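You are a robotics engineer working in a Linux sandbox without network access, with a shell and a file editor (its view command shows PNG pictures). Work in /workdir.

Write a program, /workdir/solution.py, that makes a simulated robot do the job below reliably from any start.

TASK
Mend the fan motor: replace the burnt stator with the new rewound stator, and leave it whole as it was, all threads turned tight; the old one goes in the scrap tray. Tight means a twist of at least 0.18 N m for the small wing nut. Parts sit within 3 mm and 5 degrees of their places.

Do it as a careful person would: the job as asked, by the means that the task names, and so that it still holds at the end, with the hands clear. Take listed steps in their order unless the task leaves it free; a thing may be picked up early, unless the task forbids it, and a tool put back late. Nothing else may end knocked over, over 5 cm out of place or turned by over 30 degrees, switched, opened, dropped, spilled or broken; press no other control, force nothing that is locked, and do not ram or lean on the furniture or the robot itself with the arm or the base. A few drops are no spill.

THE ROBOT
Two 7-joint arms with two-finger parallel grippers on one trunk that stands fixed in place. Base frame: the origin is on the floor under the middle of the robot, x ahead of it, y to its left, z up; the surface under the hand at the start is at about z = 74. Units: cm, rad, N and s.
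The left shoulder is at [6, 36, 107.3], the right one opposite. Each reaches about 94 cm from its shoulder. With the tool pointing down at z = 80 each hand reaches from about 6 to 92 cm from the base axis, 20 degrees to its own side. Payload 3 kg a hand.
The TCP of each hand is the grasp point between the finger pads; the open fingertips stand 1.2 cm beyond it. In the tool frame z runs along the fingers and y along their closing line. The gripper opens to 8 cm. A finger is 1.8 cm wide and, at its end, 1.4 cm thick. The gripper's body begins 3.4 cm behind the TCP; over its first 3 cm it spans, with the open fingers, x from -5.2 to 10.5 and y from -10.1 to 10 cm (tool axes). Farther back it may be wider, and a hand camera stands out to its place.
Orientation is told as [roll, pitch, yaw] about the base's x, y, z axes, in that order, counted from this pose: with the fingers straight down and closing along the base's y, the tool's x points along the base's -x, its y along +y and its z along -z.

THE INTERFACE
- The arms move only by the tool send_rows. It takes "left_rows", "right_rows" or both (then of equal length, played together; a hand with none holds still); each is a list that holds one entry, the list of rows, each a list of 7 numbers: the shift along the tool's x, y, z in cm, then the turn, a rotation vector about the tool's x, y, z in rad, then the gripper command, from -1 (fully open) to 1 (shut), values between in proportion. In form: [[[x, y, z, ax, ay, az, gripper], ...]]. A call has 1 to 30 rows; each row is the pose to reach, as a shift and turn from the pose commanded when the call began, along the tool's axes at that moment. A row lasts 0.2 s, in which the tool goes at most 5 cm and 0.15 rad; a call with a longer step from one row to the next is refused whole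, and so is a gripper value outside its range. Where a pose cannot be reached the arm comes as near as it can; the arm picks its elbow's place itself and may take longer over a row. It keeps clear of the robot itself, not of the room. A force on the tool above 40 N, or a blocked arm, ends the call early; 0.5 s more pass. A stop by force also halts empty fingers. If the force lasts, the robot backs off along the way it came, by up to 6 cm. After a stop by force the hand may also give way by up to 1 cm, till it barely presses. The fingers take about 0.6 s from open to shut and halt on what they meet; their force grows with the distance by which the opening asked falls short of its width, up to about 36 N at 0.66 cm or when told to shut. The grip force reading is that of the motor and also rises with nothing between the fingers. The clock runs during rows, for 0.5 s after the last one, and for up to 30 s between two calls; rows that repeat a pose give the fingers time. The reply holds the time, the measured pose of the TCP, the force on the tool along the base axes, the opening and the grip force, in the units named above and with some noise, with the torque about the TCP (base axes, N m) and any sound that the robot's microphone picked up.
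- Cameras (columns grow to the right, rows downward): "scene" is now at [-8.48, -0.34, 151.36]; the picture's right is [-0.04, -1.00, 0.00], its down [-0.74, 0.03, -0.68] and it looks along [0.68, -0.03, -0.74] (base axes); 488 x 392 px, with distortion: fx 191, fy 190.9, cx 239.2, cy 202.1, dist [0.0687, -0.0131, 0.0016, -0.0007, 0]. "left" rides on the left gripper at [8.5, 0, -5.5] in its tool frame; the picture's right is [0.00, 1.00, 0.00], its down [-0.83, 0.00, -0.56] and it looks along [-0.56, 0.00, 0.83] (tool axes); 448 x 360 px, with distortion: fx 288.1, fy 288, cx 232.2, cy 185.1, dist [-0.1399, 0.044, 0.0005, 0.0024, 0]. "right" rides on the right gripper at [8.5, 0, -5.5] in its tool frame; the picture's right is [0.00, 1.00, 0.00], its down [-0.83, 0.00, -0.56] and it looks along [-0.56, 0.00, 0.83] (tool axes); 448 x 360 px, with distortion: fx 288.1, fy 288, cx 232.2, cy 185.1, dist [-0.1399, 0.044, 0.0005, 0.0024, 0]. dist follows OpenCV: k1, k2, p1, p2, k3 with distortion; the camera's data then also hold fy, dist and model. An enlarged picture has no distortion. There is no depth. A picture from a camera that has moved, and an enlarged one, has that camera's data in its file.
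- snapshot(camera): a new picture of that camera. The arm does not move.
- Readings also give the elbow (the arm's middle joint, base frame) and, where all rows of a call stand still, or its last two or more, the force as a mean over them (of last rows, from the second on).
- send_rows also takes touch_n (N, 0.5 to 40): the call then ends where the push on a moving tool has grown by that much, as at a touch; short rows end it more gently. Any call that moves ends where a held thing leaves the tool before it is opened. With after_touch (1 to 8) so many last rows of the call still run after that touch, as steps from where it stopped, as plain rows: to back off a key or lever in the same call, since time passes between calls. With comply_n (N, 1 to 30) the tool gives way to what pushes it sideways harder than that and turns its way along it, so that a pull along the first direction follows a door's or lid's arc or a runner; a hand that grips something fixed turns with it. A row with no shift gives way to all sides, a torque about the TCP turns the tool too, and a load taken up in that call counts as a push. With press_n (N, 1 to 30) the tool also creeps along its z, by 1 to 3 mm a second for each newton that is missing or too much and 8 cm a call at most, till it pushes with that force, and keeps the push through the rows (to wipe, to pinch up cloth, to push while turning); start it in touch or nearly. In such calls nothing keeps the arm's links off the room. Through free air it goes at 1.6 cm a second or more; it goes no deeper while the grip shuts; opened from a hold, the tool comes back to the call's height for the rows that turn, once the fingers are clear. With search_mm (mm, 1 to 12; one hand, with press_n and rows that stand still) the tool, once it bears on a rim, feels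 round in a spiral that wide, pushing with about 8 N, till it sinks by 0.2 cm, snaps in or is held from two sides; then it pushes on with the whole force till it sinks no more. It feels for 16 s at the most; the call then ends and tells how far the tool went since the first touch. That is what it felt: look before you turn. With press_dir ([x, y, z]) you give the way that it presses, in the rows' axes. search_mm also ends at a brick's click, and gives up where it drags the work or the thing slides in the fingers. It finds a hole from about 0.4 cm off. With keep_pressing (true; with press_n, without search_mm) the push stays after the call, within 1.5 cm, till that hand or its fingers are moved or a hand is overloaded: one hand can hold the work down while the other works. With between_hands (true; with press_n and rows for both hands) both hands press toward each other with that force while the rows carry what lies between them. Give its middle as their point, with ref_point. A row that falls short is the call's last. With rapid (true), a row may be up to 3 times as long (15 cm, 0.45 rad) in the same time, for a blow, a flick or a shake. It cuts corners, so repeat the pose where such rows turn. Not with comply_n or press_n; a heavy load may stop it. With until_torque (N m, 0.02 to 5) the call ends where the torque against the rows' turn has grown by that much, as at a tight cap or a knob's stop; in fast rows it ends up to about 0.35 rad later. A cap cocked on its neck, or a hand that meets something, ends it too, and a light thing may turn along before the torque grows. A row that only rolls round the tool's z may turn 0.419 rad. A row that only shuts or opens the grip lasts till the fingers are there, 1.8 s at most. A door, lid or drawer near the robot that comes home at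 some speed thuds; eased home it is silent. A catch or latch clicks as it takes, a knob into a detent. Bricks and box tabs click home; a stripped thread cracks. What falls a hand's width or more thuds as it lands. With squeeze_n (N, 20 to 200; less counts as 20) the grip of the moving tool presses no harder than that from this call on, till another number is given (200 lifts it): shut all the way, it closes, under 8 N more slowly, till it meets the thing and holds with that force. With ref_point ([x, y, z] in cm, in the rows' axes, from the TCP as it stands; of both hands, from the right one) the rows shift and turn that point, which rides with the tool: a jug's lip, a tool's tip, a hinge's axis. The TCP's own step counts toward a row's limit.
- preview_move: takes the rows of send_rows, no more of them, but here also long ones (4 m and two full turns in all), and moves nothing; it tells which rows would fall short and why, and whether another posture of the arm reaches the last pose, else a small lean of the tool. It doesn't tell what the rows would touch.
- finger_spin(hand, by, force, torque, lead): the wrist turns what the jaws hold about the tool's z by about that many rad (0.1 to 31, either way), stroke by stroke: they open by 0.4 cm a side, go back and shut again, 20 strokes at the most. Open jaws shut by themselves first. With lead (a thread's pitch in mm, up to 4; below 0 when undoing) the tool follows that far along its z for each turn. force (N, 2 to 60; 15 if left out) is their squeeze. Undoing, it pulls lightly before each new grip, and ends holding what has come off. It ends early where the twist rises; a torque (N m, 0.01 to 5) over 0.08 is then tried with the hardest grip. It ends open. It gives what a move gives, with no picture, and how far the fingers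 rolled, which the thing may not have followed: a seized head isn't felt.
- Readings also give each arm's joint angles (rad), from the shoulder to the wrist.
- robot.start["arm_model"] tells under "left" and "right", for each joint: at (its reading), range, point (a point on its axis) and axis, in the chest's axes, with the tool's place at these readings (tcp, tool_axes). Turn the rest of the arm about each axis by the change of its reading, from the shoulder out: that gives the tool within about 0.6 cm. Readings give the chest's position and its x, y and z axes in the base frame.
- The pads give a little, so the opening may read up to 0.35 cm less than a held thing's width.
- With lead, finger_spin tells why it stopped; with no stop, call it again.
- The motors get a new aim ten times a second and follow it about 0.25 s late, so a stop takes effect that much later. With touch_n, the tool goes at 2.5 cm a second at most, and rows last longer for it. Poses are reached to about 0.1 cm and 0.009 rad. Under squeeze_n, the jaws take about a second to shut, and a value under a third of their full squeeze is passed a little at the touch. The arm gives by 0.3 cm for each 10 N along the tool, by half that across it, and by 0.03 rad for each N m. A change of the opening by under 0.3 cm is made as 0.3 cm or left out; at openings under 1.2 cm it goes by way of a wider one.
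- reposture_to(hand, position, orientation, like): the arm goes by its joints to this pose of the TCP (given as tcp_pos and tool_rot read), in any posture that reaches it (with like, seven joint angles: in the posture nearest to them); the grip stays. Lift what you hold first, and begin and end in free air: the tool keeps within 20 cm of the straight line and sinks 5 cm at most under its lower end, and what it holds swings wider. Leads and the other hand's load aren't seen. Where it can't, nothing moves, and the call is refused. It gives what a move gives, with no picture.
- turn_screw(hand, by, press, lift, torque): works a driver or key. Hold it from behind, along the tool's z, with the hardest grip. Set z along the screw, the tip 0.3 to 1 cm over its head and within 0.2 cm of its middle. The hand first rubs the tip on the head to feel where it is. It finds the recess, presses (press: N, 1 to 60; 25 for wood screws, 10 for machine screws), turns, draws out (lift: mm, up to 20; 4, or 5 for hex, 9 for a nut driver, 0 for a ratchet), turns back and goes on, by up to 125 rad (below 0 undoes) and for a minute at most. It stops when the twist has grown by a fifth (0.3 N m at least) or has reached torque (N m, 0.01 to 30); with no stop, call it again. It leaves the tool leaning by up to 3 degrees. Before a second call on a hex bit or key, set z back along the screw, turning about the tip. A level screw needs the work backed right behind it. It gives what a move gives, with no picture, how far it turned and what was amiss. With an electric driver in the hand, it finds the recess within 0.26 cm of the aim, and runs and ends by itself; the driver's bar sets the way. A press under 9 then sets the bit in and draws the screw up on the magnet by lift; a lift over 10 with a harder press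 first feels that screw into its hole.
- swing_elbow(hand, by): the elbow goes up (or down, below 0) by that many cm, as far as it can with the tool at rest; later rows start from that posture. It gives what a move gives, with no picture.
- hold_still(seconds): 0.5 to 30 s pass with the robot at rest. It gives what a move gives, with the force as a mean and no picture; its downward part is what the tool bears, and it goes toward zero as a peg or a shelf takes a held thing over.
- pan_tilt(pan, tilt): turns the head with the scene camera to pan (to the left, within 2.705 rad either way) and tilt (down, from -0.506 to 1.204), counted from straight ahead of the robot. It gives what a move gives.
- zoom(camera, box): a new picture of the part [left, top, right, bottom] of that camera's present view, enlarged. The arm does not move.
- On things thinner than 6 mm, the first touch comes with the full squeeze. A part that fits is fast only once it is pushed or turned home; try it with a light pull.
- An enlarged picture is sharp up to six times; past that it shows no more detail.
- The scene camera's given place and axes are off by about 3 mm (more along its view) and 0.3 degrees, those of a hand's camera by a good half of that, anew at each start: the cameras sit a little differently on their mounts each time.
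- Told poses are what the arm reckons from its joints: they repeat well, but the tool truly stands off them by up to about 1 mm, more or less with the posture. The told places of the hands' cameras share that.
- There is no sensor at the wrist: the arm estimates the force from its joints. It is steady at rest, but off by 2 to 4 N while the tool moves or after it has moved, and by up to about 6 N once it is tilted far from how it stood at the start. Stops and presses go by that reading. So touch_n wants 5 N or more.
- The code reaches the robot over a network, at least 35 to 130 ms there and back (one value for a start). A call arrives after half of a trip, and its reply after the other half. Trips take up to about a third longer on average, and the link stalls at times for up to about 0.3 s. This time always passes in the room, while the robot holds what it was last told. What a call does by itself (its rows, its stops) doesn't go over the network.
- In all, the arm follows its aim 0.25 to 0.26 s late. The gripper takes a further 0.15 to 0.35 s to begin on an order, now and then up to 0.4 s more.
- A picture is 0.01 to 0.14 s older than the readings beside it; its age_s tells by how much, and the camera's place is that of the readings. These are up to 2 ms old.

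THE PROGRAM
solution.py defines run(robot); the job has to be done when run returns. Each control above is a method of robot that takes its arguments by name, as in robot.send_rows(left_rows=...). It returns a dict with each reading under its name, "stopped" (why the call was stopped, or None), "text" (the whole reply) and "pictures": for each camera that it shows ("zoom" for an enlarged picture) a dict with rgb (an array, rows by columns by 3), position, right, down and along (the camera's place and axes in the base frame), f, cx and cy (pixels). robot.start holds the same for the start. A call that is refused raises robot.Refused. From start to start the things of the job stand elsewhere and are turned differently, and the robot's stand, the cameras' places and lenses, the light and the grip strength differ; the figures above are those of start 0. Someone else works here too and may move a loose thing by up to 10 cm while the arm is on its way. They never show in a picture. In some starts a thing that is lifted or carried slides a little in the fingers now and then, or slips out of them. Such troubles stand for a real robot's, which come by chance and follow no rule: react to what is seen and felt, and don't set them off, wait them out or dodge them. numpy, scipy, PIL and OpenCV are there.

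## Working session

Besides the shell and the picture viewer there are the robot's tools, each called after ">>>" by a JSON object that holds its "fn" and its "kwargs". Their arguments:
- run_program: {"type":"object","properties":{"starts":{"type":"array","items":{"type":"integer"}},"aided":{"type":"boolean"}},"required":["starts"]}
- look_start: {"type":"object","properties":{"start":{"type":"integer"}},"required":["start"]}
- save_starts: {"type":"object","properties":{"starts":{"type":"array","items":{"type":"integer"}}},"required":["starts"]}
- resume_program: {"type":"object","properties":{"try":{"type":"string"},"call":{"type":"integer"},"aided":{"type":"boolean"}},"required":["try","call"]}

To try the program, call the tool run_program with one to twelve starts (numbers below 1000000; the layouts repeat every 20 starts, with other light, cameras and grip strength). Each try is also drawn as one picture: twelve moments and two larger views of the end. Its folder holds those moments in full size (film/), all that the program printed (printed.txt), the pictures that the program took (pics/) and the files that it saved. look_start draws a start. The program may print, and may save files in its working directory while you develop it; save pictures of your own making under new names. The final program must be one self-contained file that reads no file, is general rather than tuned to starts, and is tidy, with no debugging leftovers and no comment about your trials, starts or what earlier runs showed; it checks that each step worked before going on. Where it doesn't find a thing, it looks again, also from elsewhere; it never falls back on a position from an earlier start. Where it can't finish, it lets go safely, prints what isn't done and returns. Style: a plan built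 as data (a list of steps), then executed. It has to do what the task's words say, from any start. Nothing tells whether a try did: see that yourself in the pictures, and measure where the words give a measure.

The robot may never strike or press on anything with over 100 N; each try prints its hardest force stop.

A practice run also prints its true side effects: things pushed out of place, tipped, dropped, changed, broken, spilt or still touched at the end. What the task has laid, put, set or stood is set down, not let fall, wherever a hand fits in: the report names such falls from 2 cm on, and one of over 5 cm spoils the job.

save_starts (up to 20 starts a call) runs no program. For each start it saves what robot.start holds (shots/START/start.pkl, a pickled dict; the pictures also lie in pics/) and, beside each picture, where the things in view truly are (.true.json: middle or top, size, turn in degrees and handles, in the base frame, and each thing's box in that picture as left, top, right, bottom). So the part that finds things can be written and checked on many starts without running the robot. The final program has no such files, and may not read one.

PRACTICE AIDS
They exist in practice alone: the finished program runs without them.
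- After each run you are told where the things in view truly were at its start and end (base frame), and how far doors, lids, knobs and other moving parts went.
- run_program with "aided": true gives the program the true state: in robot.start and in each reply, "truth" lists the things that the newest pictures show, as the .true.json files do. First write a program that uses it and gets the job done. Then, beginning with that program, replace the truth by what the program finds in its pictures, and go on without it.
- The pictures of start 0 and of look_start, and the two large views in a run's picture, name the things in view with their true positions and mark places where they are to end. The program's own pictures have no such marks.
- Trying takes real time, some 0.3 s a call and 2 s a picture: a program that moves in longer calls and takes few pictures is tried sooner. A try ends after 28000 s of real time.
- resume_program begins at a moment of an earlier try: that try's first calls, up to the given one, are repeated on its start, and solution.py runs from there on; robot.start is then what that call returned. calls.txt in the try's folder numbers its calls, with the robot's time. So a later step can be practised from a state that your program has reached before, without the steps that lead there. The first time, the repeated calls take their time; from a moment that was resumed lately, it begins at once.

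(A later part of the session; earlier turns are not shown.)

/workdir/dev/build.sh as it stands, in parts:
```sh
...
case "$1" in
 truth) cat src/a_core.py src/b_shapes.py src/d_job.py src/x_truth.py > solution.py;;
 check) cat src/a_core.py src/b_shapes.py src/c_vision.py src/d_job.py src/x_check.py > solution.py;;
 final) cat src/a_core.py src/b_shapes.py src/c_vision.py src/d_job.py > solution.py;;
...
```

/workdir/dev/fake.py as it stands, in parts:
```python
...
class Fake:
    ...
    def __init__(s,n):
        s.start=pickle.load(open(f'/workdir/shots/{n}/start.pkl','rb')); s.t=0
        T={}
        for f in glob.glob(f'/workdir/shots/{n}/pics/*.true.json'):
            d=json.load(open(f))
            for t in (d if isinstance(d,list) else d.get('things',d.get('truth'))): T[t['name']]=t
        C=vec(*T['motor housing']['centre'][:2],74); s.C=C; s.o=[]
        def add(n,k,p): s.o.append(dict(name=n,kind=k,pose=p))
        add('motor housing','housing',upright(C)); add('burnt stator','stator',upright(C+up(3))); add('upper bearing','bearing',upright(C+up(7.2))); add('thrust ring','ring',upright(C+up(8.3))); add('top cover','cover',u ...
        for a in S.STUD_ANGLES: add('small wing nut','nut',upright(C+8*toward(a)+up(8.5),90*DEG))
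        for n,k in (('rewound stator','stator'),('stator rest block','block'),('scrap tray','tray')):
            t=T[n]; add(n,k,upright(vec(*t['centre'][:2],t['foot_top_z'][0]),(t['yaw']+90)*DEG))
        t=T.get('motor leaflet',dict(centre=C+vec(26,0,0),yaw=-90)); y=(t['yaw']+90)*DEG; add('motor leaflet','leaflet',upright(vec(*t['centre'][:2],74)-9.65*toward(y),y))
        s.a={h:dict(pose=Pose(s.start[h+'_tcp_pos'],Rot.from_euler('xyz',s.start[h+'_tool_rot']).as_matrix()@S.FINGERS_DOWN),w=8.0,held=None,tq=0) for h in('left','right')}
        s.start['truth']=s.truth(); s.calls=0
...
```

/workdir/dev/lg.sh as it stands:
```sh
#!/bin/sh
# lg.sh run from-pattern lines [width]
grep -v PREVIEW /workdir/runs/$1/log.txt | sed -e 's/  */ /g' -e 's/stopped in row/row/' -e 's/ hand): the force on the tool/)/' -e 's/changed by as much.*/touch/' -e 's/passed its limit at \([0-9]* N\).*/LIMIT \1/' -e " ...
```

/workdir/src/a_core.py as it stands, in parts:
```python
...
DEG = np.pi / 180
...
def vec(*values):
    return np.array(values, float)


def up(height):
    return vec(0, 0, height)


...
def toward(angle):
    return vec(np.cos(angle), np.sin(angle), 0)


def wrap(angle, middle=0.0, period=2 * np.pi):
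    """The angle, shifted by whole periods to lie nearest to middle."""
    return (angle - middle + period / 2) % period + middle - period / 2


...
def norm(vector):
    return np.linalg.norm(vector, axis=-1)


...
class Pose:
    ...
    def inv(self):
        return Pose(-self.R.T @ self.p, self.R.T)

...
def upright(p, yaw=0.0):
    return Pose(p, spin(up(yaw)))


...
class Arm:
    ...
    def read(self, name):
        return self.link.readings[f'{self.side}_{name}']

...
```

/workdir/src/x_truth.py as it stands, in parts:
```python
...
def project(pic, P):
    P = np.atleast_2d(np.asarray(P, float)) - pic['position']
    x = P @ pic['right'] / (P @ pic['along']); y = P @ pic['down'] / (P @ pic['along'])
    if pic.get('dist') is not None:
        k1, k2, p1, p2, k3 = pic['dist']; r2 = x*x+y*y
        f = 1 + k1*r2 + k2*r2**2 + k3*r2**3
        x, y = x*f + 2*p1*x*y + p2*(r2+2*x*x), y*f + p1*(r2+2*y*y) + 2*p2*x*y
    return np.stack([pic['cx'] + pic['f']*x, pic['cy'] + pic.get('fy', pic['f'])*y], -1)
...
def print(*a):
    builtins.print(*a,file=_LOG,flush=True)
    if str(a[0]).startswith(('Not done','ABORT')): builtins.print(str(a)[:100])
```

```bash
cd /workdir && dev/lg.sh 028_start29 'done: 14' 22 150; echo; dev/lg.sh 028_start25 'done: 9 ' 62 130 | sed 's/see //; s/touch_n/t/'; echo; dev/lg.sh 028_start26 'done: 12 ' 18 150
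```

```text
done: 14 fit thrust ring t=583.8 calls=406
 choose cover right yaw -90 -> [ 0. 0. 79.2] yaw -91
 see 594.7 r housing [58.5 10.4 74. ] yaw -0 tilt 0 d=[0. 0. 0.] w=4.0 F=[-0.5 -0.1 0.9]
 see 594.7 r rewound stator [58.5 10.5 76.97] yaw 1 tilt 0 d=[0. 0. 0.] w=4.0 F=[-0.5 -0.1 0.9]
 choose cover right yaw -90 -> [ 0. 0. 79.2] yaw -91
 see 598.7 r cover [ 45.37 -12.42 74. ] yaw 1 tilt 0 d=[0. 0. 0.] w=6.5 F=[-0.3 0.6 -0.3]
 601.7 r touch_n=12 p=[ 45.38 -12.39 79.39] yaw=-90.1 F=[-0.3 0.8 5.8] Tz=-0.01 w=6.5 
 604.2 r [] p=[ 45.52 -12.47 79.23] yaw=-90.5 F=[-11.2 0.4 27.1] Tz=-0.64 w=6.5 row 1 (right) LIMIT 47 N
fit cover: the right arm stopped: row 1 (right) LIMIT 47 N
 choose cover right yaw -90 -> [ 0. 0. 79.2] yaw -91
 MOVED 611.5 top cover [46.3, -12.4, 76.5] -> [43.8, -18.8, 76.5] 0
 see 611.5 r housing [58.5 10.4 74. ] yaw -0 tilt 0 d=[0. 0. 0.] w=7.99 F=[ 0.4 -1.3 0. ]
 see 611.5 r rewound stator [58.5 10.5 76.97] yaw 1 tilt 0 d=[0. 0. 0.] w=7.99 F=[ 0.4 -1.3 0. ]
 choose cover right yaw -90 -> [ 0. 0. 79.2] yaw -91
 see 615.3 r cover [ 42.87 -18.8 74. ] yaw -0 tilt 0 d=[-2.5 -6.38 0. ] w=6.5 F=[-0.2 1.4 0.1]
 FOUND {'name': 'top cover', 'centre': [43.8, -18.8, 76.5], 'size': [15.8, 15.9, 5.0], 'yaw': -90.0, 'tilt': 0, 'foot_top_z': [74.0, 79.0]}
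 choose cover right yaw -90 -> [ 0. 0. 79.2] yaw -90
 see 625.3 r cover [ 42.87 -18.8 74. ] yaw -0 tilt 0 d=[0. 0. 0.] w=6.5 F=[-0.6 0.5 1.4]
 628.5 r touch_n=12 p=[ 42.8 -18.86 79.16] yaw=-90.1 F=[-0.6 0.9 0. ] Tz=0.03 w=6.5 
 see 635.5 r held cover [ 42.87 -18.9 77. ] yaw -0 tilt 0 d=[ 0.02 -0.1 0.04] w=4.57 F=[ 0.1 0.9 -3. ]
 see 644.9 r held cover [58.57 10.5 85.68] yaw -0 tilt 0 d=[-0.01 0.04 -0.06] w=4.57 F=[-1.1 0.7 -2.3]
 see 648.9 r held cover [58.47 10.4 85.7 ] yaw -0 tilt 0 d=[-0.01 -0.04 -0.01] w=4.57 F=[-1. 0.6 -2.5]

done: 9 take off thrust ring t=324.9 calls=226
 337.8 l bearing [58.4 -4.9 81.23] yaw 1 tilt 0 d=[-0.1 0.1 0.03] w=5.2 F=[-1.7 -0.1 -1.3]
 344.3 r t=6 p=[58.4 -9.15 82.12] yaw=90.0 F=[0.7 1.1 3.5] Tz=0.16 w=0.0 row 6 (right) touch
 346.5 l t=12 p=[58.44 -4.91 82.54] yaw=90.1 F=[-1.8 -0.3 -1. ] Tz=0.31 w=5.2 
 354.1 l bearing [58.4 -5.1 81.35] yaw 3 tilt 2 d=[-0.01 -0.18 -1.03] w=3.37 F=[ -0.6 -1.5 -14.3]
 359.8 l [] p=[58.41 -5.24 82.14] yaw=90.0 F=[ 0.4 -0.1 -0.8] Tz=0.09 w=5.17 row 1 (right) LIMIT 40 N
pull off bearing: the left arm stopped: row 1 (right) LIMIT 40 N
 385.6 l bearing [58.4 -4.9 81.23] yaw 6 tilt 0 d=[ 0. 0.2 -0.12] w=5.17 F=[-1. 0.2 0.4]
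 392.0 r t=6 p=[58.55 -9.06 82.13] yaw=89.9 F=[2. 0.9 1.2] Tz=0.07 w=0.0 row 5 (right) touch
 394.3 l t=12 p=[58.35 -4.91 82.48] yaw=89.8 F=[-1.5 -0.1 0.1] Tz=0.32 w=5.17 
 399.9 l bearing [58.4 -5. 81.65] yaw 15 tilt 1 d=[ 0.01 0.04 -0.24] w=3.33 F=[ 0.4 -0.8 -17.3]
 MOVED 402.9 burnt stator [58.4, -5.1, 83.2] -> [58.4, -5.2, 83.8] 10
 402.9 l bearing [58.4 -5. 82.65] yaw 15 tilt 10 d=[ 0.01 -0.01 -0.15] w=3.33 F=[ 1.2 -4.8 -20.5]
 405.6 l [] p=[58.6 -4.57 85.95] yaw=89.9 F=[-3.1 0. 0.4] Tz=0.37 w=0.0 row 10 (left hand): the held thing left the tool; the comm
 MOVED 405.6 burnt stator [58.4, -5.2, 83.8] -> [58.6, -6.0, 83.2] 19
 405.6 l bearing [58.5 -5.7 82.02] yaw 14 tilt 19 d=[ 0.1 -0.7 -0.62] w=0.0 F=[-3.1 0. 0.4]
 MOVED 415.3 burnt stator [58.6, -6.0, 83.2] -> [58.4, -5.3, 83.7] 12
 415.3 l bearing [58.4 -5.2 82.95] yaw 14 tilt 13 d=[ 0.02 -0.15 -0. ] w=3.33 F=[ -0.3 0. -11.2]
 420.7 l bearing [58.4 -5.3 84.08] yaw 15 tilt 11 d=[ 0.01 -0.09 -0.06] w=3.33 F=[ -2.5 -3.5 -12.4]
 426.1 l bearing [58.3 -5.4 85.28] yaw 14 tilt 10 d=[-0.03 -0.08 -0.07] w=3.33 F=[ -0.3 -10.1 -12.5]
 431.8 l bearing [58.4 -5.4 86.45] yaw 15 tilt 9 d=[ 0.06 -0.04 -0.03] w=3.33 F=[ 2.9 -10.7 -13.3]
 437.2 l bearing [58.5 -5.2 87.45] yaw 15 tilt 7 d=[ 0.01 -0.29 -0.18] w=3.33 F=[ -1.3 -1.7 -12.5]
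 443.4 l bearing [58.5 -5.5 89.02] yaw 15 tilt 6 d=[-0. -0.05 0.03] w=3.33 F=[-0.3 -1.3 1.4]
 choose bearing left yaw 90 -> [-17. 30. 74.] yaw 90
 MOVED 456.2 burnt stator [58.5, -5.0, 83.3] -> [58.5, -4.6, 82.8] 0
 456.2 l held bearing [41.4 24.9 75.52] yaw 15 tilt 5 d=[-0.06 -0.06 0.02] w=3.33 F=[-0.2 0.4 -1.5]
 458.9 l t=6 p=[41.58 25.79 75.5 ] yaw=89.8 F=[-2.1 1.3 2. ] Tz=0.38 w=3.33 row 7 (left) touch
 461.4 l bearing [41.6 25. 73.98] yaw 15 tilt 0 d=[ 0.03 0. -0.22] w=5.24 F=[-0.8 -0.5 0. ]
done: 10 pull off bearing t=461.4 calls=303
 choose burnt stator right yaw 30 -> [ 5. -32. 74.4] yaw 30
 468.2 r tray [ 63.5 -37. 74. ] yaw -0 tilt 0 d=[0. 0. 0.] w=0.0 F=[ 0.3 -0.1 1.4]
 choose burnt stator right yaw 30 -> [ 5. -32. 74.4] yaw 30
 472.3 r burnt stator [58.5 -4.6 76.97] yaw 10 tilt 0 d=[ 0. 0.4 -0.03] w=4.01 F=[ 1.3 -0.3 0.7]
 475.5 r t=12 p=[58.48 -4.61 87.39] yaw=40.4 F=[ 0.7 -0.1 2.3] Tz=-0.01 w=4.01 
 482.1 r held burnt stator [58.5 -4.6 81.85] yaw 10 tilt 0 d=[ 0.05 -0.02 -0.01] w=1.5 F=[ 0.5 1. -9.3]
 488.1 r held burnt stator [ 63.5 -37. 75.95] yaw -0 tilt 0 d=[-0.05 0.06 0.01] w=1.5 F=[ 0.2 1.1 -6.3]
 491.0 r t=6 p=[ 63.61 -36.97 84.63] yaw=30.3 F=[ 0.4 0.8 -6.3] Tz=0.15 w=1.5 row 7 (right) touch
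 493.6 r burnt stator [ 63.6 -37. 74.38] yaw -0 tilt 0 d=[ 0.09 0.02 -0.01] w=3.98 F=[ 0.6 0.4 -0.1]
 493.6 r tray [ 63.5 -37. 74. ] yaw -0 tilt 0 d=[0. 0. 0.] w=3.98 F=[ 0.6 0.4 -0.1]
done: 11 scrap burnt stator t=493.6 calls=332
 choose rewound stator left yaw -30 -> [ 0. 0. 77.] yaw -35
 502.8 l housing [58.5 -4.6 74. ] yaw -0 tilt 0 d=[0. 0.4 0. ] w=5.24 F=[ 1.9 0.2 -1.4]
 choose rewound stator left yaw -30 -> [ 0. 0. 77.] yaw -35
 506.2 l rewound stator [65.4 18.7 75.83] yaw -25 tilt 0 d=[0. 0. 0.] w=4.01 F=[-1. -0.2 -1.1]
 508.8 l t=12 p=[65.38 18.69 86.21] yaw=-29.9 F=[-0.5 1.2 -0.4] Tz=0.06 w=4.01 
 514.7 l held rewound stator [65.4 18.7 79.12] yaw -25 tilt 0 d=[ 0.04 0.03 -0.01] w=1.5 F=[ -0.1 1. -10.3]
 523.1 l held rewound stator [58.4 -4.7 81.38] yaw -30 tilt 0 d=[-0.08 -0.07 0.02] w=1.5 F=[ 0.5 0.1 -10.3]
 523.9 l held rewound stator [58.5 -4.6 81.25] yaw -30 tilt 0 d=[ 0. 0.01 -0.03] w=1.5 F=[ -0.6 0. -10.7]
 527.5 l t=7 p=[58.49 -4.66 87.23] yaw=-34.8 F=[-0.2 1.3 -8.4] Tz=0.15 w=1.5 row 13 (left) touch
 530.0 l rewound stator [58.5 -4.6 76.97] yaw -29 tilt 0 d=[-0.01 0.05 -0.02] w=3.98 F=[-0.5 0.5 -1.8]
done: 12 fit rewound stator t=530.0 calls=364
 choose bearing left yaw 90 -> [ 0. 0. 81.2] yaw 90
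 538.2 l housing [58.5 -4.6 74. ] yaw -0 tilt 0 d=[0. 0. 0.] w=3.98 F=[-1.9 0.1 0.8]
 538.2 l rewound stator [58.5 -4.6 76.97] yaw -29 tilt 0 d=[0. 0. 0.] w=3.98 F=[-1.9 0.1 0.8]
 choose bearing left yaw 90 -> [ 0. 0. 81.2] yaw 90
 543.0 l bearing [41.6 25. 73.98] yaw 15 tilt 0 d=[0. 0. 0.] w=5.2 F=[-1.5 0.7 -0.4]
 545.6 l t=12 p=[41.65 25.02 75.81] yaw=89.9 F=[-1. 0.6 0. ] Tz=0.32 w=5.2 
 552.5 l held bearing [41.6 25.1 77.02] yaw 15 tilt 0 d=[0.02 0.04 0.05] w=3.33 F=[-1.3 1.9 -2.1]
 560.8 l held bearing [58.6 -4.7 89.18] yaw 15 tilt 0 d=[ 0.07 -0.02 -0.02] w=3.33 F=[-0.6 0.6 -1. ]
 564.6 l held bearing [58.5 -4.5 89.22] yaw 15 tilt 0 d=[-0.03 0.07 -0.01] w=3.33 F=[-2.4 0.4 -1. ]
 565.4 l held bearing [58.5 -4.6 89.22] yaw 15 tilt 0 d=[ 0.02 -0. 0.01] w=3.33 F=[-1.1 1.6 -1.1]
 567.6 l t=7 p=[58.52 -4.56 89.82] yaw=89.7 F=[-2.6 1.1 -0.2] Tz=0.28 w=3.33 row 6 (left) touch

done: 12 fit rewound stator t=542.1 calls=353
 choose bearing left yaw 90 -> [ 0. 0. 81.2] yaw 89
 see 550.4 l housing [53.5 0.3 74. ] yaw -0 tilt 0 d=[-0.1 -0.1 0. ] w=3.96 F=[0.6 2.3 0.3]
 see 550.4 l rewound stator [53.5 0.4 76.97] yaw 118 tilt 0 d=[0.1 0.1 0. ] w=3.96 F=[0.6 2.3 0.3]
 choose bearing left yaw 90 -> [ 0. 0. 81.2] yaw 89
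 see 555.8 l bearing [36.5 34.9 73.98] yaw 16 tilt 0 d=[0. 0. 0.] w=5.18 F=[ 1.3 -0.7 0.8]
 558.8 l touch_n=12 p=[36.46 34.85 75.83] yaw=90.0 F=[1.9 1.2 0.8] Tz=-0.12 w=5.18 
 563.1 l [] p=[36.51 34.92 75.57] yaw=90.0 F=[2.6 0.6 0.5] Tz=-0.11 w=3.33 row 1 (left) LIMIT 40 N
push on bearing: the left arm stopped: row 1 (left) LIMIT 40 N
 choose bearing left yaw 90 -> [ 0. 0. 81.2] yaw 89
 see 570.2 l housing [53.5 0.3 74. ] yaw -0 tilt 0 d=[0. 0. 0.] w=4.85 F=[ 1.1 2.2 -1.5]
 see 570.2 l rewound stator [53.5 0.4 76.97] yaw 118 tilt 0 d=[0. 0. 0.] w=4.85 F=[ 1.1 2.2 -1.5]
 choose bearing left yaw 90 -> [ 0. 0. 81.2] yaw 89
 see 575.6 l bearing [36.5 34.9 73.98] yaw 15 tilt 0 d=[0. 0. 0.] w=5.22 F=[ 0.8 1.2 -0.3]
 578.5 l touch_n=12 p=[36.57 34.89 75.85] yaw=89.1 F=[1.7 0.5 0.7] Tz=-0.02 w=5.22 
 see 583.3 l held bearing [36.5 34.9 77.02] yaw 15 tilt 0 d=[-0.02 -0.06 0.06] w=3.33 F=[ 0.7 0.6 -3. ]
 see 592.4 l held bearing [53.5 0.5 89.15] yaw 15 tilt 0 d=[0.03 0.04 0.03] w=3.33 F=[0. 1.5 0.6]
 see 595.8 l held bearing [53.5 0.4 89.13] yaw 15 tilt 0 d=[ 0.01 -0.01 -0.05] w=3.33 F=[-1.1 1.7 -0.3]
```

```bash
cd /workdir && for s in 20 21 22 23 25 26 27 29 31 32 33; do echo -n "$s pull: "; awk '/^done: 9 /{q=1} /^done: 10 /{q=0} q' runs/028_start$s/log.txt | grep 'see' | grep -v held | python3 -c "
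import sys,re
o=[]
for l in sys.stdin:
    n=[float(x) for x in re.findall(r'-?\d+\.?\d*(?:e[+-]\d+)?',l)]
    o.append(f'{n[3]:.1f}/t{n[5]:.0f}/s{n[8]:.1f}/{n[12]:.0f}')
print(' '.join(o[1:-1]))"; done;  for s in 20 21 22 23 25 26 27 29 31 32 33; do echo -n "$s push: "; awk '/^done: 12 /{q=1} /^done: 13 /{q=0} q' runs/028_start$s/log.txt | grep 'see.*bearing' | grep -v held | python3 -c "
import sys,re
o=[]
for l in sys.stdin:
    n=[float(x) for x in re.findall(r'-?\d+\.?\d*(?:e[+-]\d+)?',l)]
    o.append(f'{n[3]:.2f}/t{n[5]:.0f}/s{n[8]:.1f}/{n[12]:.0f}')
print(' '.join(o[-5:]))"; done; cat runs/028_start*/log.txt | grep -c press_n; grep -h 'press_n' runs/028_start*/log.txt | cut -c1-150 | head -20
```

```text
20 pull: 82.0/t1/s-0.1/-14 83.5/t2/s-0.2/-16 84.5/t2/s0.1/-16 85.8/t2/s0.0/-15 87.0/t2/s-0.0/-16 88.2/t2/s0.1/-17 89.5/t2/s0.0/-0
21 pull: 81.2/t1/s0.0/-1 81.3/t2/s-1.2/-15 82.1/t1/s-0.2/-15 83.3/t0/s0.0/-14 84.5/t1/s-0.0/-14 85.7/t1/s0.0/-15 86.9/t0/s-0.0/-15 88.1/t1/s0.0/-14 89.5/t0/s-0.0/-1
22 pull: 81.5/t2/s-0.6/-12 82.0/t1/s-0.3/-10 83.1/t1/s0.0/-10 84.3/t1/s-0.1/-11 85.5/t1/s0.0/-10 86.7/t1/s-0.0/-11 87.9/t1/s0.0/-11 89.5/t1/s-0.0/1
23 pull: 82.2/t1/s-0.0/-12 83.5/t2/s0.1/-12 84.7/t1/s-0.3/-12 85.7/t1/s0.1/-11 86.8/t1/s-0.0/-13 88.0/t1/s0.0/-14 89.2/t1/s-0.0/-3
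25 pull: 81.3/t2/s-1.0/-14 81.2/t0/s-0.1/0 81.7/t1/s-0.2/-17 82.7/t10/s-0.1/-20 82.0/t19/s-0.6/0 83.0/t13/s-0.0/-11 84.1/t11/s-0.1/-12 85.3/t10/s-0.1/-12 86.5/t9/s-0.0/-13 87.5/t7/s-0.2/-12 89.0/t6/s0.0/1
26 pull: 81.4/t2/s-0.7/-14 81.8/t1/s-0.6/-13 82.5/t1/s-0.2/-14 82.4/t1/s-0.4/-3 83.2/t0/s-0.0/-14 84.4/t1/s-0.0/-18 85.5/t1/s-0.0/-14 86.8/t1/s0.0/-13 88.0/t1/s-0.0/-15 89.5/t1/s0.0/-2
27 pull: 81.8/t2/s-0.2/-14 81.8/t2/s0.0/1 82.5/t2/s-0.3/-11 83.8/t2/s-0.0/-11 84.9/t2/s0.0/-11 86.2/t1/s0.0/-13 87.2/t2/s-0.0/-11 88.8/t1/s0.0/-1 90.0/t2/s0.1/-0
29 pull: 81.3/t2/s-0.8/-12 81.8/t2/s-0.4/-12 82.9/t2/s-0.0/-13 83.7/t0/s-0.0/-12 84.9/t1/s-0.0/-12 86.1/t1/s0.0/-13 87.3/t1/s0.0/-14 88.9/t0/s-0.0/0 90.0/t1/s0.0/2
31 pull: 81.3/t2/s-0.7/-14 81.3/t2/s-0.2/2 82.2/t2/s0.0/-13 83.4/t2/s-0.1/-13 84.7/t2/s0.0/-13 85.8/t2/s0.0/-13 87.0/t2/s0.0/-14 88.2/t2/s-0.0/-14 89.8/t2/s-0.0/-1
32 pull: 81.7/t2/s-0.3/-17 82.0/t1/s-1.0/-17 82.7/t0/s-0.1/-15 83.9/t1/s-0.0/-13 85.2/t0/s0.0/-13 86.3/t0/s-0.0/-13 87.5/t1/s-0.0/-14 89.0/t0/s0.0/-2
33 pull: 81.2/t2/s-1.2/-13 81.2/t0/s-0.0/-2 81.8/t1/s-0.3/-17 83.0/t1/s-0.0/-18 84.2/t1/s0.0/-14 85.5/t1/s-0.0/-16 86.7/t1/s0.0/-14 87.8/t1/s0.0/-15 89.4/t1/s0.1/1
20 push: 83.52/t1/s0.0/17 82.13/t1/s-0.0/18 81.23/t0/s0.4/24 81.18/t0/s-0.0/19 81.23/t0/s0.1/0
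21 push: 84.52/t0/s0.0/15 83.13/t0/s-0.0/15 81.73/t0/s0.0/14 81.32/t0/s0.5/-10 81.25/t1/s-0.0/-3
22 push: 84.75/t1/s-0.0/20 83.28/t1/s0.0/20 81.85/t1/s-0.0/20 81.23/t1/s0.1/2 81.23/t1/s0.0/0
23 push: 81.18/t0/s-0.0/22 81.45/t0/s0.7/-8 81.18/t0/s-0.1/16 81.23/t0/s0.3/1 81.23/t0/s0.0/-1
25 push: 84.85/t0/s-0.0/18 83.42/t0/s-0.0/18 82.05/t0/s0.0/17 81.23/t0/s0.4/-9 81.23/t0/s-0.0/-2
26 push: 84.95/t0/s-0.0/18 83.58/t0/s-0.0/19 82.15/t1/s0.0/19 81.23/t0/s0.4/-8 81.23/t0/s-0.0/-0
27 push: 84.82/t0/s-0.0/17 83.45/t0/s0.0/18 81.98/t0/s-0.0/16 81.23/t0/s0.1/2 81.23/t0/s0.0/2
29 push: 83.78/t0/s0.0/21 82.35/t0/s-0.0/22 81.23/t0/s0.4/21 81.23/t0/s0.0/21 81.23/t0/s0.0/1
31 push: 85.08/t1/s-0.0/18 83.65/t1/s-0.0/20 82.35/t1/s0.1/20 81.23/t0/s0.0/-1 81.23/t0/s0.0/-1
32 push: 84.85/t0/s0.1/15 83.42/t0/s-0.0/16 81.98/t0/s-0.0/17 81.23/t0/s0.1/0 81.23/t0/s0.0/-1
33 push: 83.85/t1/s0.1/22 82.63/t1/s0.2/20 82.05/t1/s0.1/21 81.32/t1/s0.6/-6 81.23/t0/s-0.0/-3
8
      482.9 l [('press_n', 10)] p=[58.29 -5.14 87.16] yaw=-36.1 F=[ 5.5 -0.6 -3. ] Tz=0.07 w=1.47 
      658.1 l [('press_n', 10)] p=[53.93  1.85 85.09] yaw=-114.4 F=[ 0.3 -1.9  0.5] Tz=0.11 w=3.31 stopped in row 3 (left hand): it sank and bears aga
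      772.7 r [('press_n', 10)] p=[66.45 -4.08 85.35] yaw=-54.8 F=[ 2.9  3.3 -2.7] Tz=0.04 w=3.29 stopped in row 3 (right hand): it sank and bears aga
      537.5 l [('press_n', 10)] p=[53.4   0.51 87.24] yaw=-27.8 F=[ 1.3 -3.3 -1.7] Tz=0.11 w=1.48 
      655.9 l [('press_n', 10)] p=[59.44 11.81 85.09] yaw=-113.8 F=[0.  0.1 1.4] Tz=-0.04 w=3.3 stopped in row 3 (left hand): it sank and bears again,
      661.8 r [('press_n', 10)] p=[58.48 10.45 84.18] yaw=-90.1 F=[ 0.9  0.5 -1.6] Tz=0.01 w=4.57 stopped in row 3 (right hand): it sank and bears aga
      694.0 l [('press_n', 10)] p=[59.46 12.23 85.05] yaw=-115.1 F=[ 0.6 -1.1  1.4] Tz=0.06 w=3.31 stopped in row 3 (left hand): it sank and bears aga
      679.2 l [('press_n', 10)] p=[49.43  7.36 85.1 ] yaw=-114.4 F=[ 0.8 -1.   0.3] Tz=0.17 w=3.31 stopped in row 3 (left hand): it sank and bears aga
```

```bash
cd /workdir && for s in 20 21 22 23 24 25 26 27 29 31 32 33; do grep 'see.*held' runs/028_start$s/log.txt | python3 -c "
import sys,re
o=[]
for l in sys.stdin:
    m=re.match(r'\s*see (\S+) \w held (.*?) \[.*tilt (\d+) d=\[(.*?)\]',l); d=[float(x) for x in m[4].split()]
    if max(map(abs,d))>0.17 or int(m[3])>2: o.append(f'{m[1]}:{m[2]} t{m[3]} {d}')
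print($s,'; '.join(o))"; done; for s in 20 21 22 23 25 26 27 29 31 32 33; do grep WRENCH runs/028_start$s/log.txt | tail -3 | awk '{printf "%s %s %s %s | ", $2,$4,$(NF-7),$(NF-8)}' | sed 's/[-0-9]*\/[-0-9]*://g'; echo; done; dev/lg.sh 028_start24 'done: 16' 8 150
```

```text
20 
21 
22 288.1:cover t0 [0.03, -0.03, -0.55]
23 391.7:bearing t3 [-0.11, -0.06, -0.08]; 762.1:first nut t0 [-0.02, -0.04, -0.2]
24 
25 456.2:bearing t5 [-0.06, -0.06, 0.02]
26 333.1:thrust ring t3 [-0.06, -0.09, -0.06]
27 38.8:capacitor t3 [0.19, -0.04, 0.01]
29 
31 
32 
33 
second -0.2 0.56 0.55 | first -0.19 0.48 0.55 | third -0.2 0.57 0.33 | 
second -0.18 0.54 0.38 | first -0.15 0.50 0.41 | third -0.15 0.49 0.40 | 
second -0.19 0.69 0.22 | first -0.16 0.56 0.57 | third -0.21 0.51w0.66 0.42 | 
second -0.15 0.65 0.47 | first -0.17 0.67 0.59 | third -0.2 0.81 0.43 | 
second -0.13 0.62 0.54 | first -0.15 0.42 0.44 | third -0.15 0.46 0.44 | 
second -0.18 0.49 0.54 | first -0.15 0.54 0.39 | third -0.21 0.54w0.74 0.48 | 
second -0.19 0.56 0.54 | first -0.18 0.56 0.63 | third -0.23 0.71w0.76 0.62w0.64 | 
second -0.18 0.56 0.60 | first -0.14 0.67 0.53 | third -0.18 0.54 0.38 | 
second -0.18 0.48 0.43 | first -0.16 0.41 0.38 | third -0.24 0.55w0.94 0.50w0.82 | 
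second -0.16 0.45 0.48 | first -0.13 0.38 0.30 | third -0.21 0.54 0.52 | 
second -0.21 0.58w0.89 0.56w0.72 | first -0.17 0.51 0.51 | third -0.2 0.36 0.21 | 
done: 16 screw on second nut t=720.3 calls=503
 choose first nut left yaw -31 -> [ 8. 0.3 83.1] yaw -53
 see 733.7 l first nut [46.5 7.5 74. ] yaw 59 tilt 0 d=[0. 0. 0.] w=4.54 F=[ 1.4 -2.2 -1.5]
 736.1 l touch_n=12 p=[46.53 7.45 76.31] yaw=-30.8 F=[-0.9 -0.6 -0.4] Tz=0.16 w=4.54 
 see 743.0 l held first nut [46.5 7.5 77. ] yaw 59 tilt 0 d=[ 0.03 -0.05 -0.02] w=3.33 F=[ 0. -1.7 -2.4]
 745.0 l [] p=[51.32 7.14 87.21] yaw=-35.5 F=[-0.8 -1.4 -0.7] Tz=-0.06 w=0.0 row 3 (left hand): the held thing left the tool; the commanded pose is no
screw on first nut: the first nut left the fingers
 FOUND {'name': 'small wing nut', 'centre': [46.8, 8.5, 74.6], 'size': [3.4, 1.4, 1.8], 'yaw': 58.0, 'tilt': 118, 'foot_top_z': [73.5, 75.6]}
```

```bash
cd /workdir
cat > dev/data.py <<'EOF'
"""recorded looks with true poses"""
import sys,pickle,numpy as np,cv2,os
sys.path.insert(0,'/workdir')
_src=''.join(open(f'/workdir/src/{n}.py').read() for n in ('a_core','b_shapes','c_vision') if os.path.exists(f'/workdir/src/{n}.py'))
exec(compile(_src,'src','exec'))
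NAMES={'housing':'motor housing','capacitor':'clip-on capacitor','cover':'top cover','thrust ring':'thrust ring','bearing':'upper bearing','burnt stator':'burnt stator','rewound stator':'rewound stator','tray':'scrap tray','block':'stator rest block','leaflet':'motor leaflet'}
RUNS=[f'028_start{s}' for s in (20,21,22,23,24,25,26,27,29,31,32,33)]+['026_start8','026_start10']
def load(run): return pickle.load(open(f'/workdir/runs/{run}/looks.pkl','rb'))
def true_pose(truth,name,kind,near):
    c=[t for t in truth if t['name']==NAMES.get(name,'small wing nut')]
    if not c: return None,None
    t=min(c,key=lambda t:norm(vec(*t['centre'])-near.p))
    p=vec(*t['centre']); yaw=(t['yaw']+90)*DEG
    h={'housing':6.0,'stator':5.85,'bearing':.55,'ring':.35,'cover':2.5,'capacitor':2.6,'nut':.9,'tray':1.5,'block':1.3,'leaflet':13.3}[kind]
    p[2]=(p[2]+np.mean(t['foot_top_z']))/2-h
    if kind=='cover': p-=0.93*toward(yaw)
    if kind=='capacitor': yaw-=np.pi/2; p-=1.72*toward(yaw)
    if kind=='nut': yaw=wrap(yaw-np.pi/2,near.yaw,np.pi)
    if kind=='leaflet': p-=9.65*toward(yaw)
    return upright(p,yaw),t
def truth_of(l,name=None):
    name=name or l['name']; k,p,R,m=l['things'][name]
    return true_pose(l['truth'],name,k,Pose(p,R))
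def proj(pic,P):
    Q=P-pic['position']; z=Q@pic['along']
    return np.stack([pic['cx']+pic['f']*(Q@pic['right'])/z,pic['cy']+pic['f']*(Q@pic['down'])/z],-1)
def rect(pic,O,U,V,ur,vr,size=480,step=0.5,gain=1.0):
    """the picture laid on the plane O+u*U+v*V, with a grid"""
    k=size/(ur[1]-ur[0]); u=np.arange(size)/k+ur[0]; v=vr[1]-np.arange(int((vr[1]-vr[0])*k))/k
    uv=proj(pic,O+u[None,:,None]*U+v[:,None,None]*V).astype(np.float32)
    im=cv2.remap(np.ascontiguousarray(pic['rgb'][...,::-1]),uv[...,0],uv[...,1],cv2.INTER_CUBIC); im=np.clip(im*gain,0,255).astype(np.uint8)
    for a in np.arange(np.ceil(ur[0]/step),ur[1]/step)*step:
        cv2.putText(im,f'{a:g}',(int((a-ur[0])*k)-6,im.shape[0]-3),0,0.33,(0,255,255))
        for b in np.arange(np.ceil(vr[0]/step),vr[1]/step)*step:
            cv2.drawMarker(im,(int((a-ur[0])*k),int((vr[1]-b)*k)),(0,255,255),cv2.MARKER_CROSS,3); cv2.putText(im,f'{b:g}',(0,int((vr[1]-b)*k)+4),0,0.33,(0,255,255))
    return im
def sheet(ims,cols,out):
    H=max(i.shape[0] for i in ims); W=max(i.shape[1] for i in ims); M=np.zeros((H*((len(ims)+cols-1)//cols),W*cols,3),np.uint8)
    for k,i in enumerate(ims): M[k//cols*H:k//cols*H+i.shape[0],k%cols*W:k%cols*W+i.shape[1]]=i
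    cv2.imwrite(out,M)
EOF
cat > /tmp/t1.py <<'EOF'
exec(open('/workdir/dev/data.py').read())
L=load('026_start8')['looks']; ims=[]
for i in (19,160):
    l=L[i]; P,t=truth_of(l); s=np.sign((P.inv()@l['pic']['position'])[1])
    ims.append(rect(l['pic'],P@vec(0,.15*s,0),P.R[:,0],up(1),(-2,2),(-0.6,2.4),500,0.25,1.5))
l=L[19]; P,t=truth_of(l); ims.append(rect(l['pic'],P@up(.75),P.R[:,0],P.R[:,1],(-2,2),(-1.5,1.5),500,0.25,1.5))
l=L[33]; P,t=truth_of(l); ims.append(rect(l['pic'],P@up(3.3),toward(P.yaw+120*DEG),toward(P.yaw+210*DEG),(-10,10),(-10,10),500,1))
l=L[153]; P,t=truth_of(l); a=P.yaw+120*DEG; ims.append(rect(l['pic'],P@up(8.5),toward(a),toward(a+90*DEG),(5.5,10),(-2.2,2.2),500,.25))
l=L[11]; P,t=truth_of(l); ims.append(rect(l['pic'],P@up(1.3),P.R[:,0],P.R[:,1],(-2,7),(-4,4),500,.5,2))
sheet(ims,3,'/tmp/a.png')
EOF
python3 /tmp/t1.py
```

```text
(no output)
```

View /tmp/a.png

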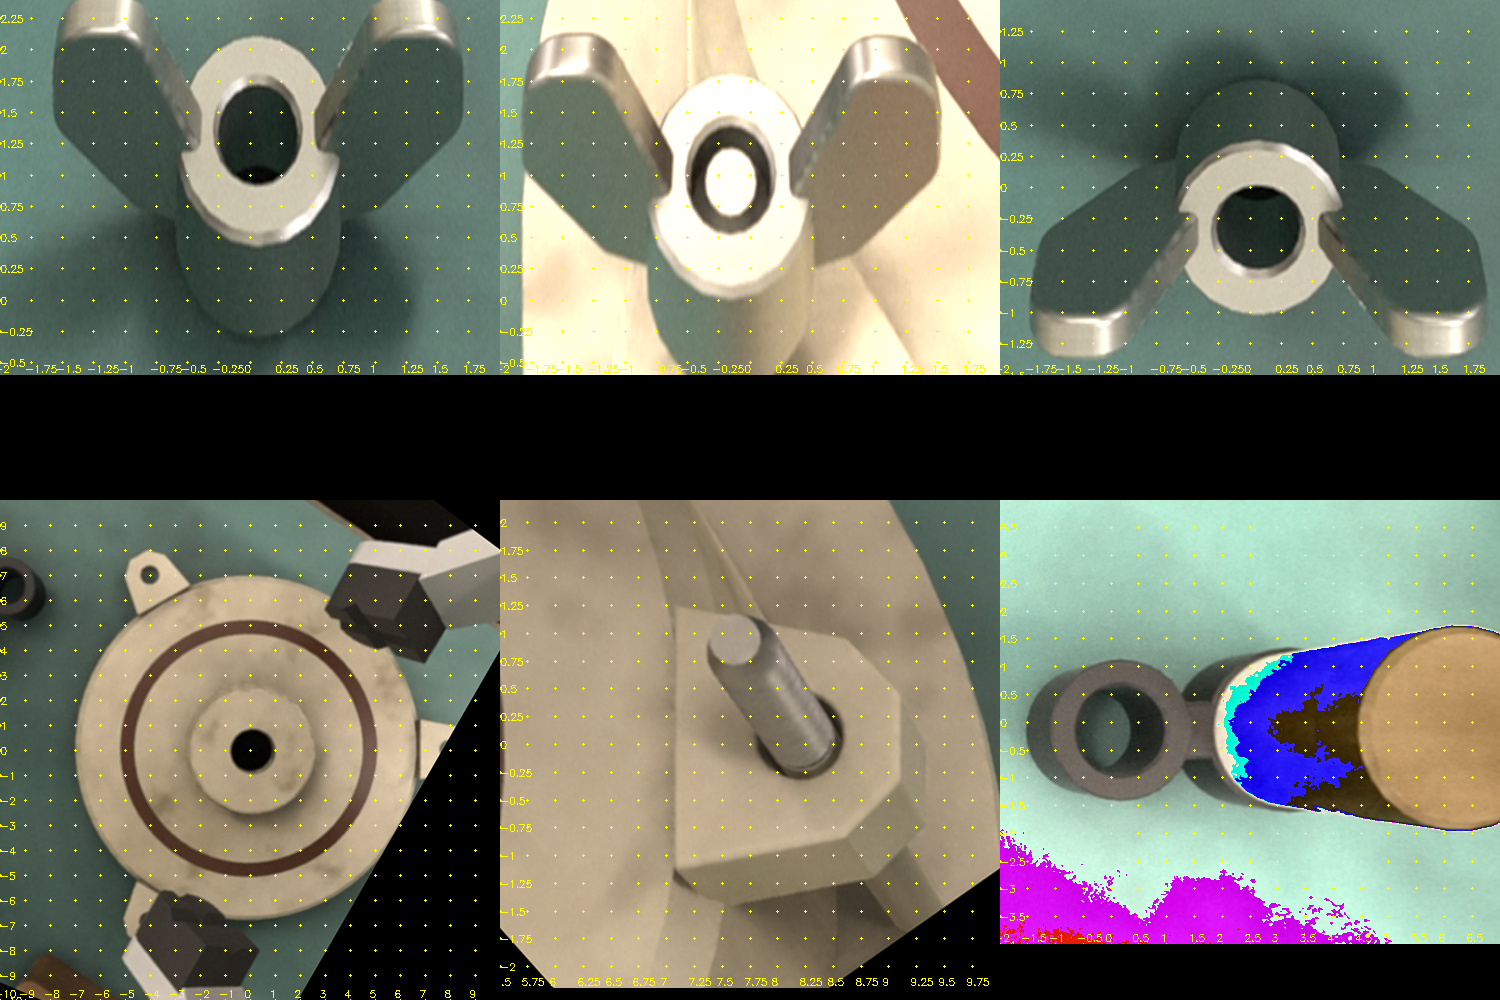

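```bash
cd /workdir && sed -i 's/np.clip(im\*gain,0,255)/np.clip(im*float(gain),0,255)/' dev/data.py && cat > /tmp/t1.py <<'EOF'
exec(open('/workdir/dev/data.py').read())
for r in RUNS[:4]:
    l=load(r)['looks'][0]; pic=l['pic']; T=Pose(l['p'],l['R']).inv(); print(np.round(T@pic['position'],2),np.round(T.R@pic['along'],3),l['width'],pic['f'])
L=load('026_start8')['looks']; ims=[]
X,Y=vec(1,0,0),vec(0,1,0)
l=L[104]; P,t=truth_of(l); ims.append(rect(l['pic'],P@up(1.1),X,Y,(-2,2),(-2,2),500,0.25,1.3))
l=L[120]; P,t=truth_of(l); ims.append(rect(l['pic'],P@up(11.7),X,Y,(-1.2,1.2),(-1.2,1.2),500,0.2,1.5))
l=L[123]; P,t=truth_of(l); ims.append(rect(l['pic'],P@up(3.5),P.R[:,0],P.R[:,1],(-3,3),(-3,3),500,0.5,1.5))
l=L[113]; P,t=truth_of(l); ims.append(rect(l['pic'],P@up(6.6),P.R[:,0],P.R[:,1],(-12,12),(-12,12),500,1))
l=L[0]; T=Pose(l['p'],l['R']); ims.append(rect(l['pic'],T@vec(.88,0,0),T.R[:,1],T.R[:,2],(-7,-3),(-2.5,1.5),500,.25,1.5))
l=L[0]; T=Pose(l['p'],l['R']); ims.append(rect(l['pic'],T@vec(0,-4.15,0),T.R[:,0],T.R[:,2],(-2,2),(-2.5,1.5),500,.25,1.5))
sheet(ims,3,'/tmp/a.png')
EOF
python3 /tmp/t1.py
```

```text
[ 8.47  0.07 -5.49] [-0.562  0.     0.827] 8.0 723.2
[ 8.42  0.01 -5.51] [-0.562 -0.001  0.827] 8.0 721.7
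[ 8.53 -0.05 -5.49] [-0.562 -0.     0.827] 8.01 725.5
[ 8.53  0.06 -5.48] [-0.564 -0.001  0.826] 8.0 726.2
```

View /tmp/a.png

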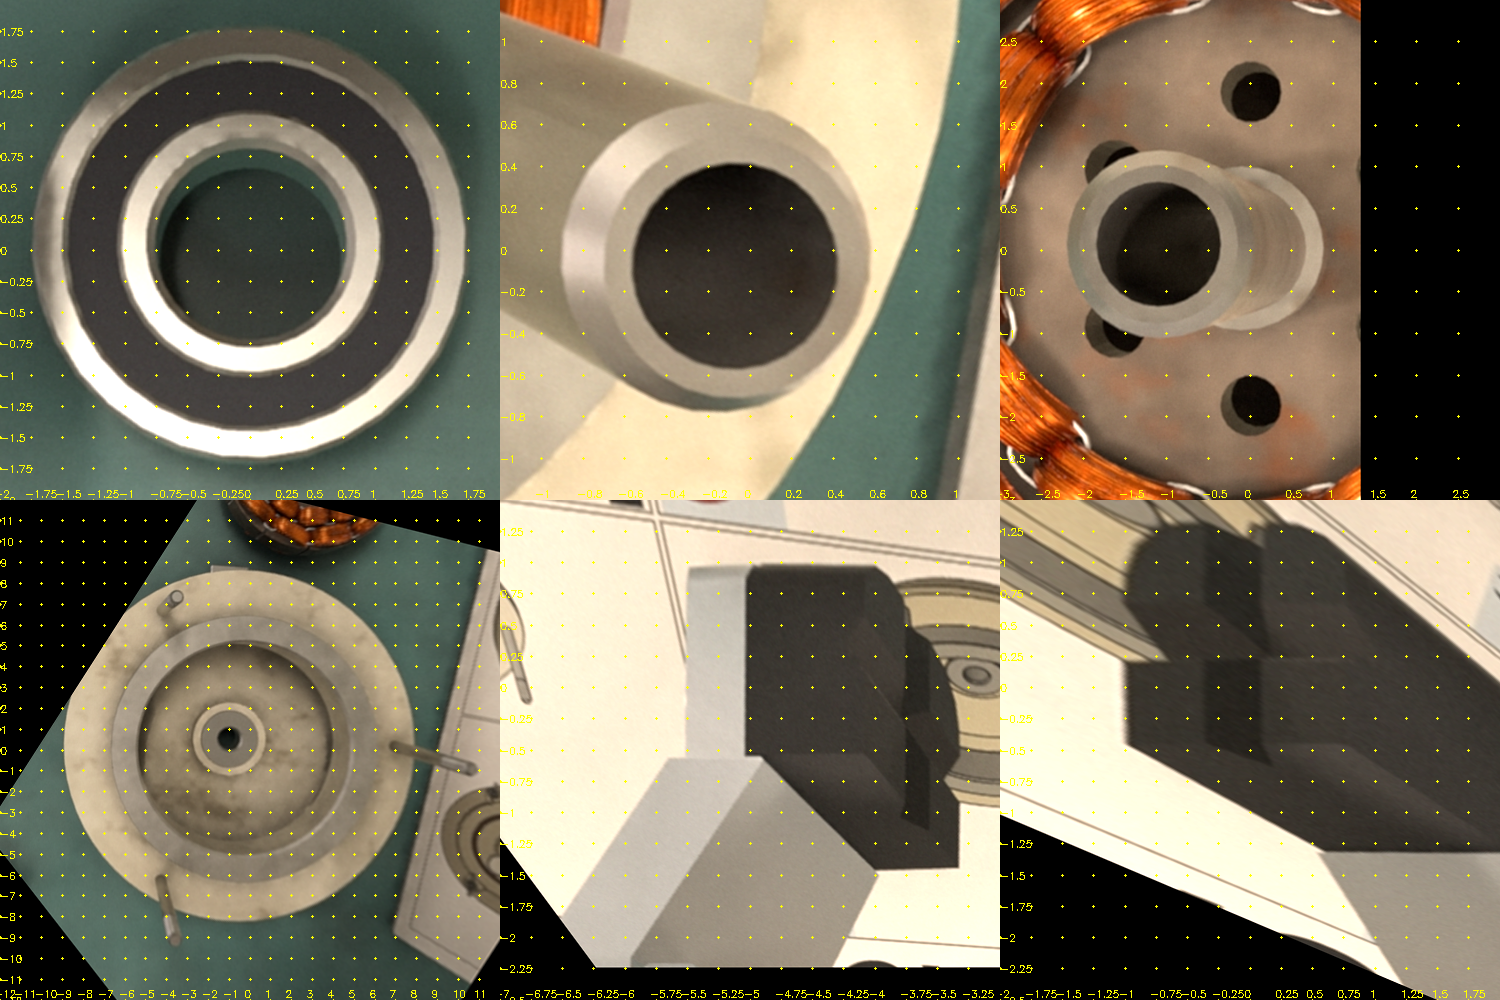

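```bash
cd /workdir && cat > /tmp/t2.py <<'EOF'
exec(open('/workdir/dev/data.py').read())
D=[load(r)['looks'] for r in RUNS[:8]]
def hough(names,tags,rr,zr,at=(0,0),nr=240,nz=120,filt=None):
    r=np.linspace(*rr,nr); z=np.linspace(*zr,nz); a=np.arange(0,2*np.pi,.15); acc=np.zeros((nz,nr)); n=0
    for L in D:
        for l in L:
            if l.get('name') in names and l['tag'] in tags:
                P,t=truth_of(l)
                if P is None or t['tilt']>1 or (filt and not filt(l)): continue
                g=np.log(cv2.GaussianBlur(l['pic']['rgb'].astype(np.float32),(0,0),1).mean(2)+10)
                Q=np.stack(np.broadcast_arrays(at[0]+r[None,:,None]*np.cos(a),at[1]+r[None,:,None]*np.sin(a),z[:,None,None]),-1)
                uv=proj(l['pic'],P@Q).astype(np.float32).reshape(nz*nr,-1,2)
                v=cv2.remap(g,uv[...,0],uv[...,1],cv2.INTER_LINEAR,borderMode=cv2.BORDER_REPLICATE).reshape(nz,nr,-1)
                d=abs(np.gradient(v,axis=1)); acc+=(d/(d+.03)).mean(2); n+=1
    acc=(acc-acc.min())/(acc.max()-acc.min()); im=cv2.applyColorMap(cv2.resize((acc[::-1]*255).astype(np.uint8),(720,300)),cv2.COLORMAP_JET)
    for x in np.arange(np.ceil(rr[0]*2)/2,rr[1],.5): cv2.putText(im,f'|{x:g}',(int((x-rr[0])/(rr[1]-rr[0])*720)-2,295),0,.35,(255,255,255))
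    for y in np.arange(np.ceil(zr[0]*2)/2,zr[1],.5): cv2.putText(im,f'-{y:g}',(0,int((zr[1]-y)/(zr[1]-zr[0])*300)+3),0,.35,(255,255,255))
    from scipy.ndimage import maximum_filter
    pk=np.argwhere((acc==maximum_filter(acc,(25,9)))&(acc>.35)); print(names,n,[(round(r[j],2),round(z[i],2),round(acc[i,j],2)) for i,j in pk if 0<i<nz-1])
    return im
ims=[hough(['cover'],['look','held'],(0.3,7.8),(1,6)),hough(['housing'],['look'],(0.3,9.5),(1,8)),hough(['rewound stator'],['look','held'],(0.6,6),(1,6)),
 hough(['capacitor'],['look','held'],(0.3,2),(-.5,6),(3.1,0),nr=100)]
sheet(ims,2,'/tmp/a.png')
EOF
python3 /tmp/t2.py | sed 's/np.float64//g'
```

```text
['cover'] 72 [((7.14), (2.55), (0.56)), ((5.23), (2.97), (0.68)), ((4.66), (3.02), (0.7)), ((0.77), (4.11), (1.0)), ((2.34), (4.57), (0.66)), ((0.39), (5.58), (0.73)), ((4.22), (5.79), (0.48))]
['housing'] 40 [((2.96), (1.06), (0.44)), ((0.99), (1.35), (0.55)), ((0.65), (3.47), (0.76)), ((1.99), (3.53), (0.73)), ((4.46), (3.76), (0.79)), ((5.61), (3.82), (0.85)), ((1.76), (4.12), (0.7)), ((8.96), (5.29), (0.67)), ((6.84), (5.71), (0.39)), ((5.27), (5.94), (1.0)), ((0.76), (6.41), (0.65)), ((4.03), (6.41), (0.83)), ((1.72), (6.76), (0.7)), ((0.3), (7.88), (0.62)), ((2.84), (7.94), (0.76))]
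['rewound stator'] 74 [((4.35), (1.34), (0.79)), ((3.42), (2.3), (0.68)), ((1.93), (2.34), (0.43)), ((0.85), (2.76), (0.46)), ((5.19), (2.89), (0.88)), ((3.06), (3.35), (0.78)), ((1.73), (3.39), (0.48)), ((4.06), (3.39), (0.99)), ((3.92), (3.61), (1.0)), ((1.41), (3.82), (0.41)), ((0.89), (4.19), (0.56)), ((2.99), (4.57), (0.69)), ((1.93), (4.74), (0.49)), ((2.86), (5.2), (0.69)), ((4.62), (5.2), (0.7)), ((2.68), (5.75), (0.67)), ((3.18), (5.92), (0.63)), ((0.94), (5.96), (0.47)), ((1.75), (5.96), (0.57))]
['capacitor'] 43 [((0.61), (-0.39), (0.64)), ((0.49), (-0.28), (0.65)), ((1.43), (1.58), (1.0)), ((1.35), (3.92), (0.55)), ((2.0), (4.31), (0.42)), ((1.3), (5.24), (0.75))]
```

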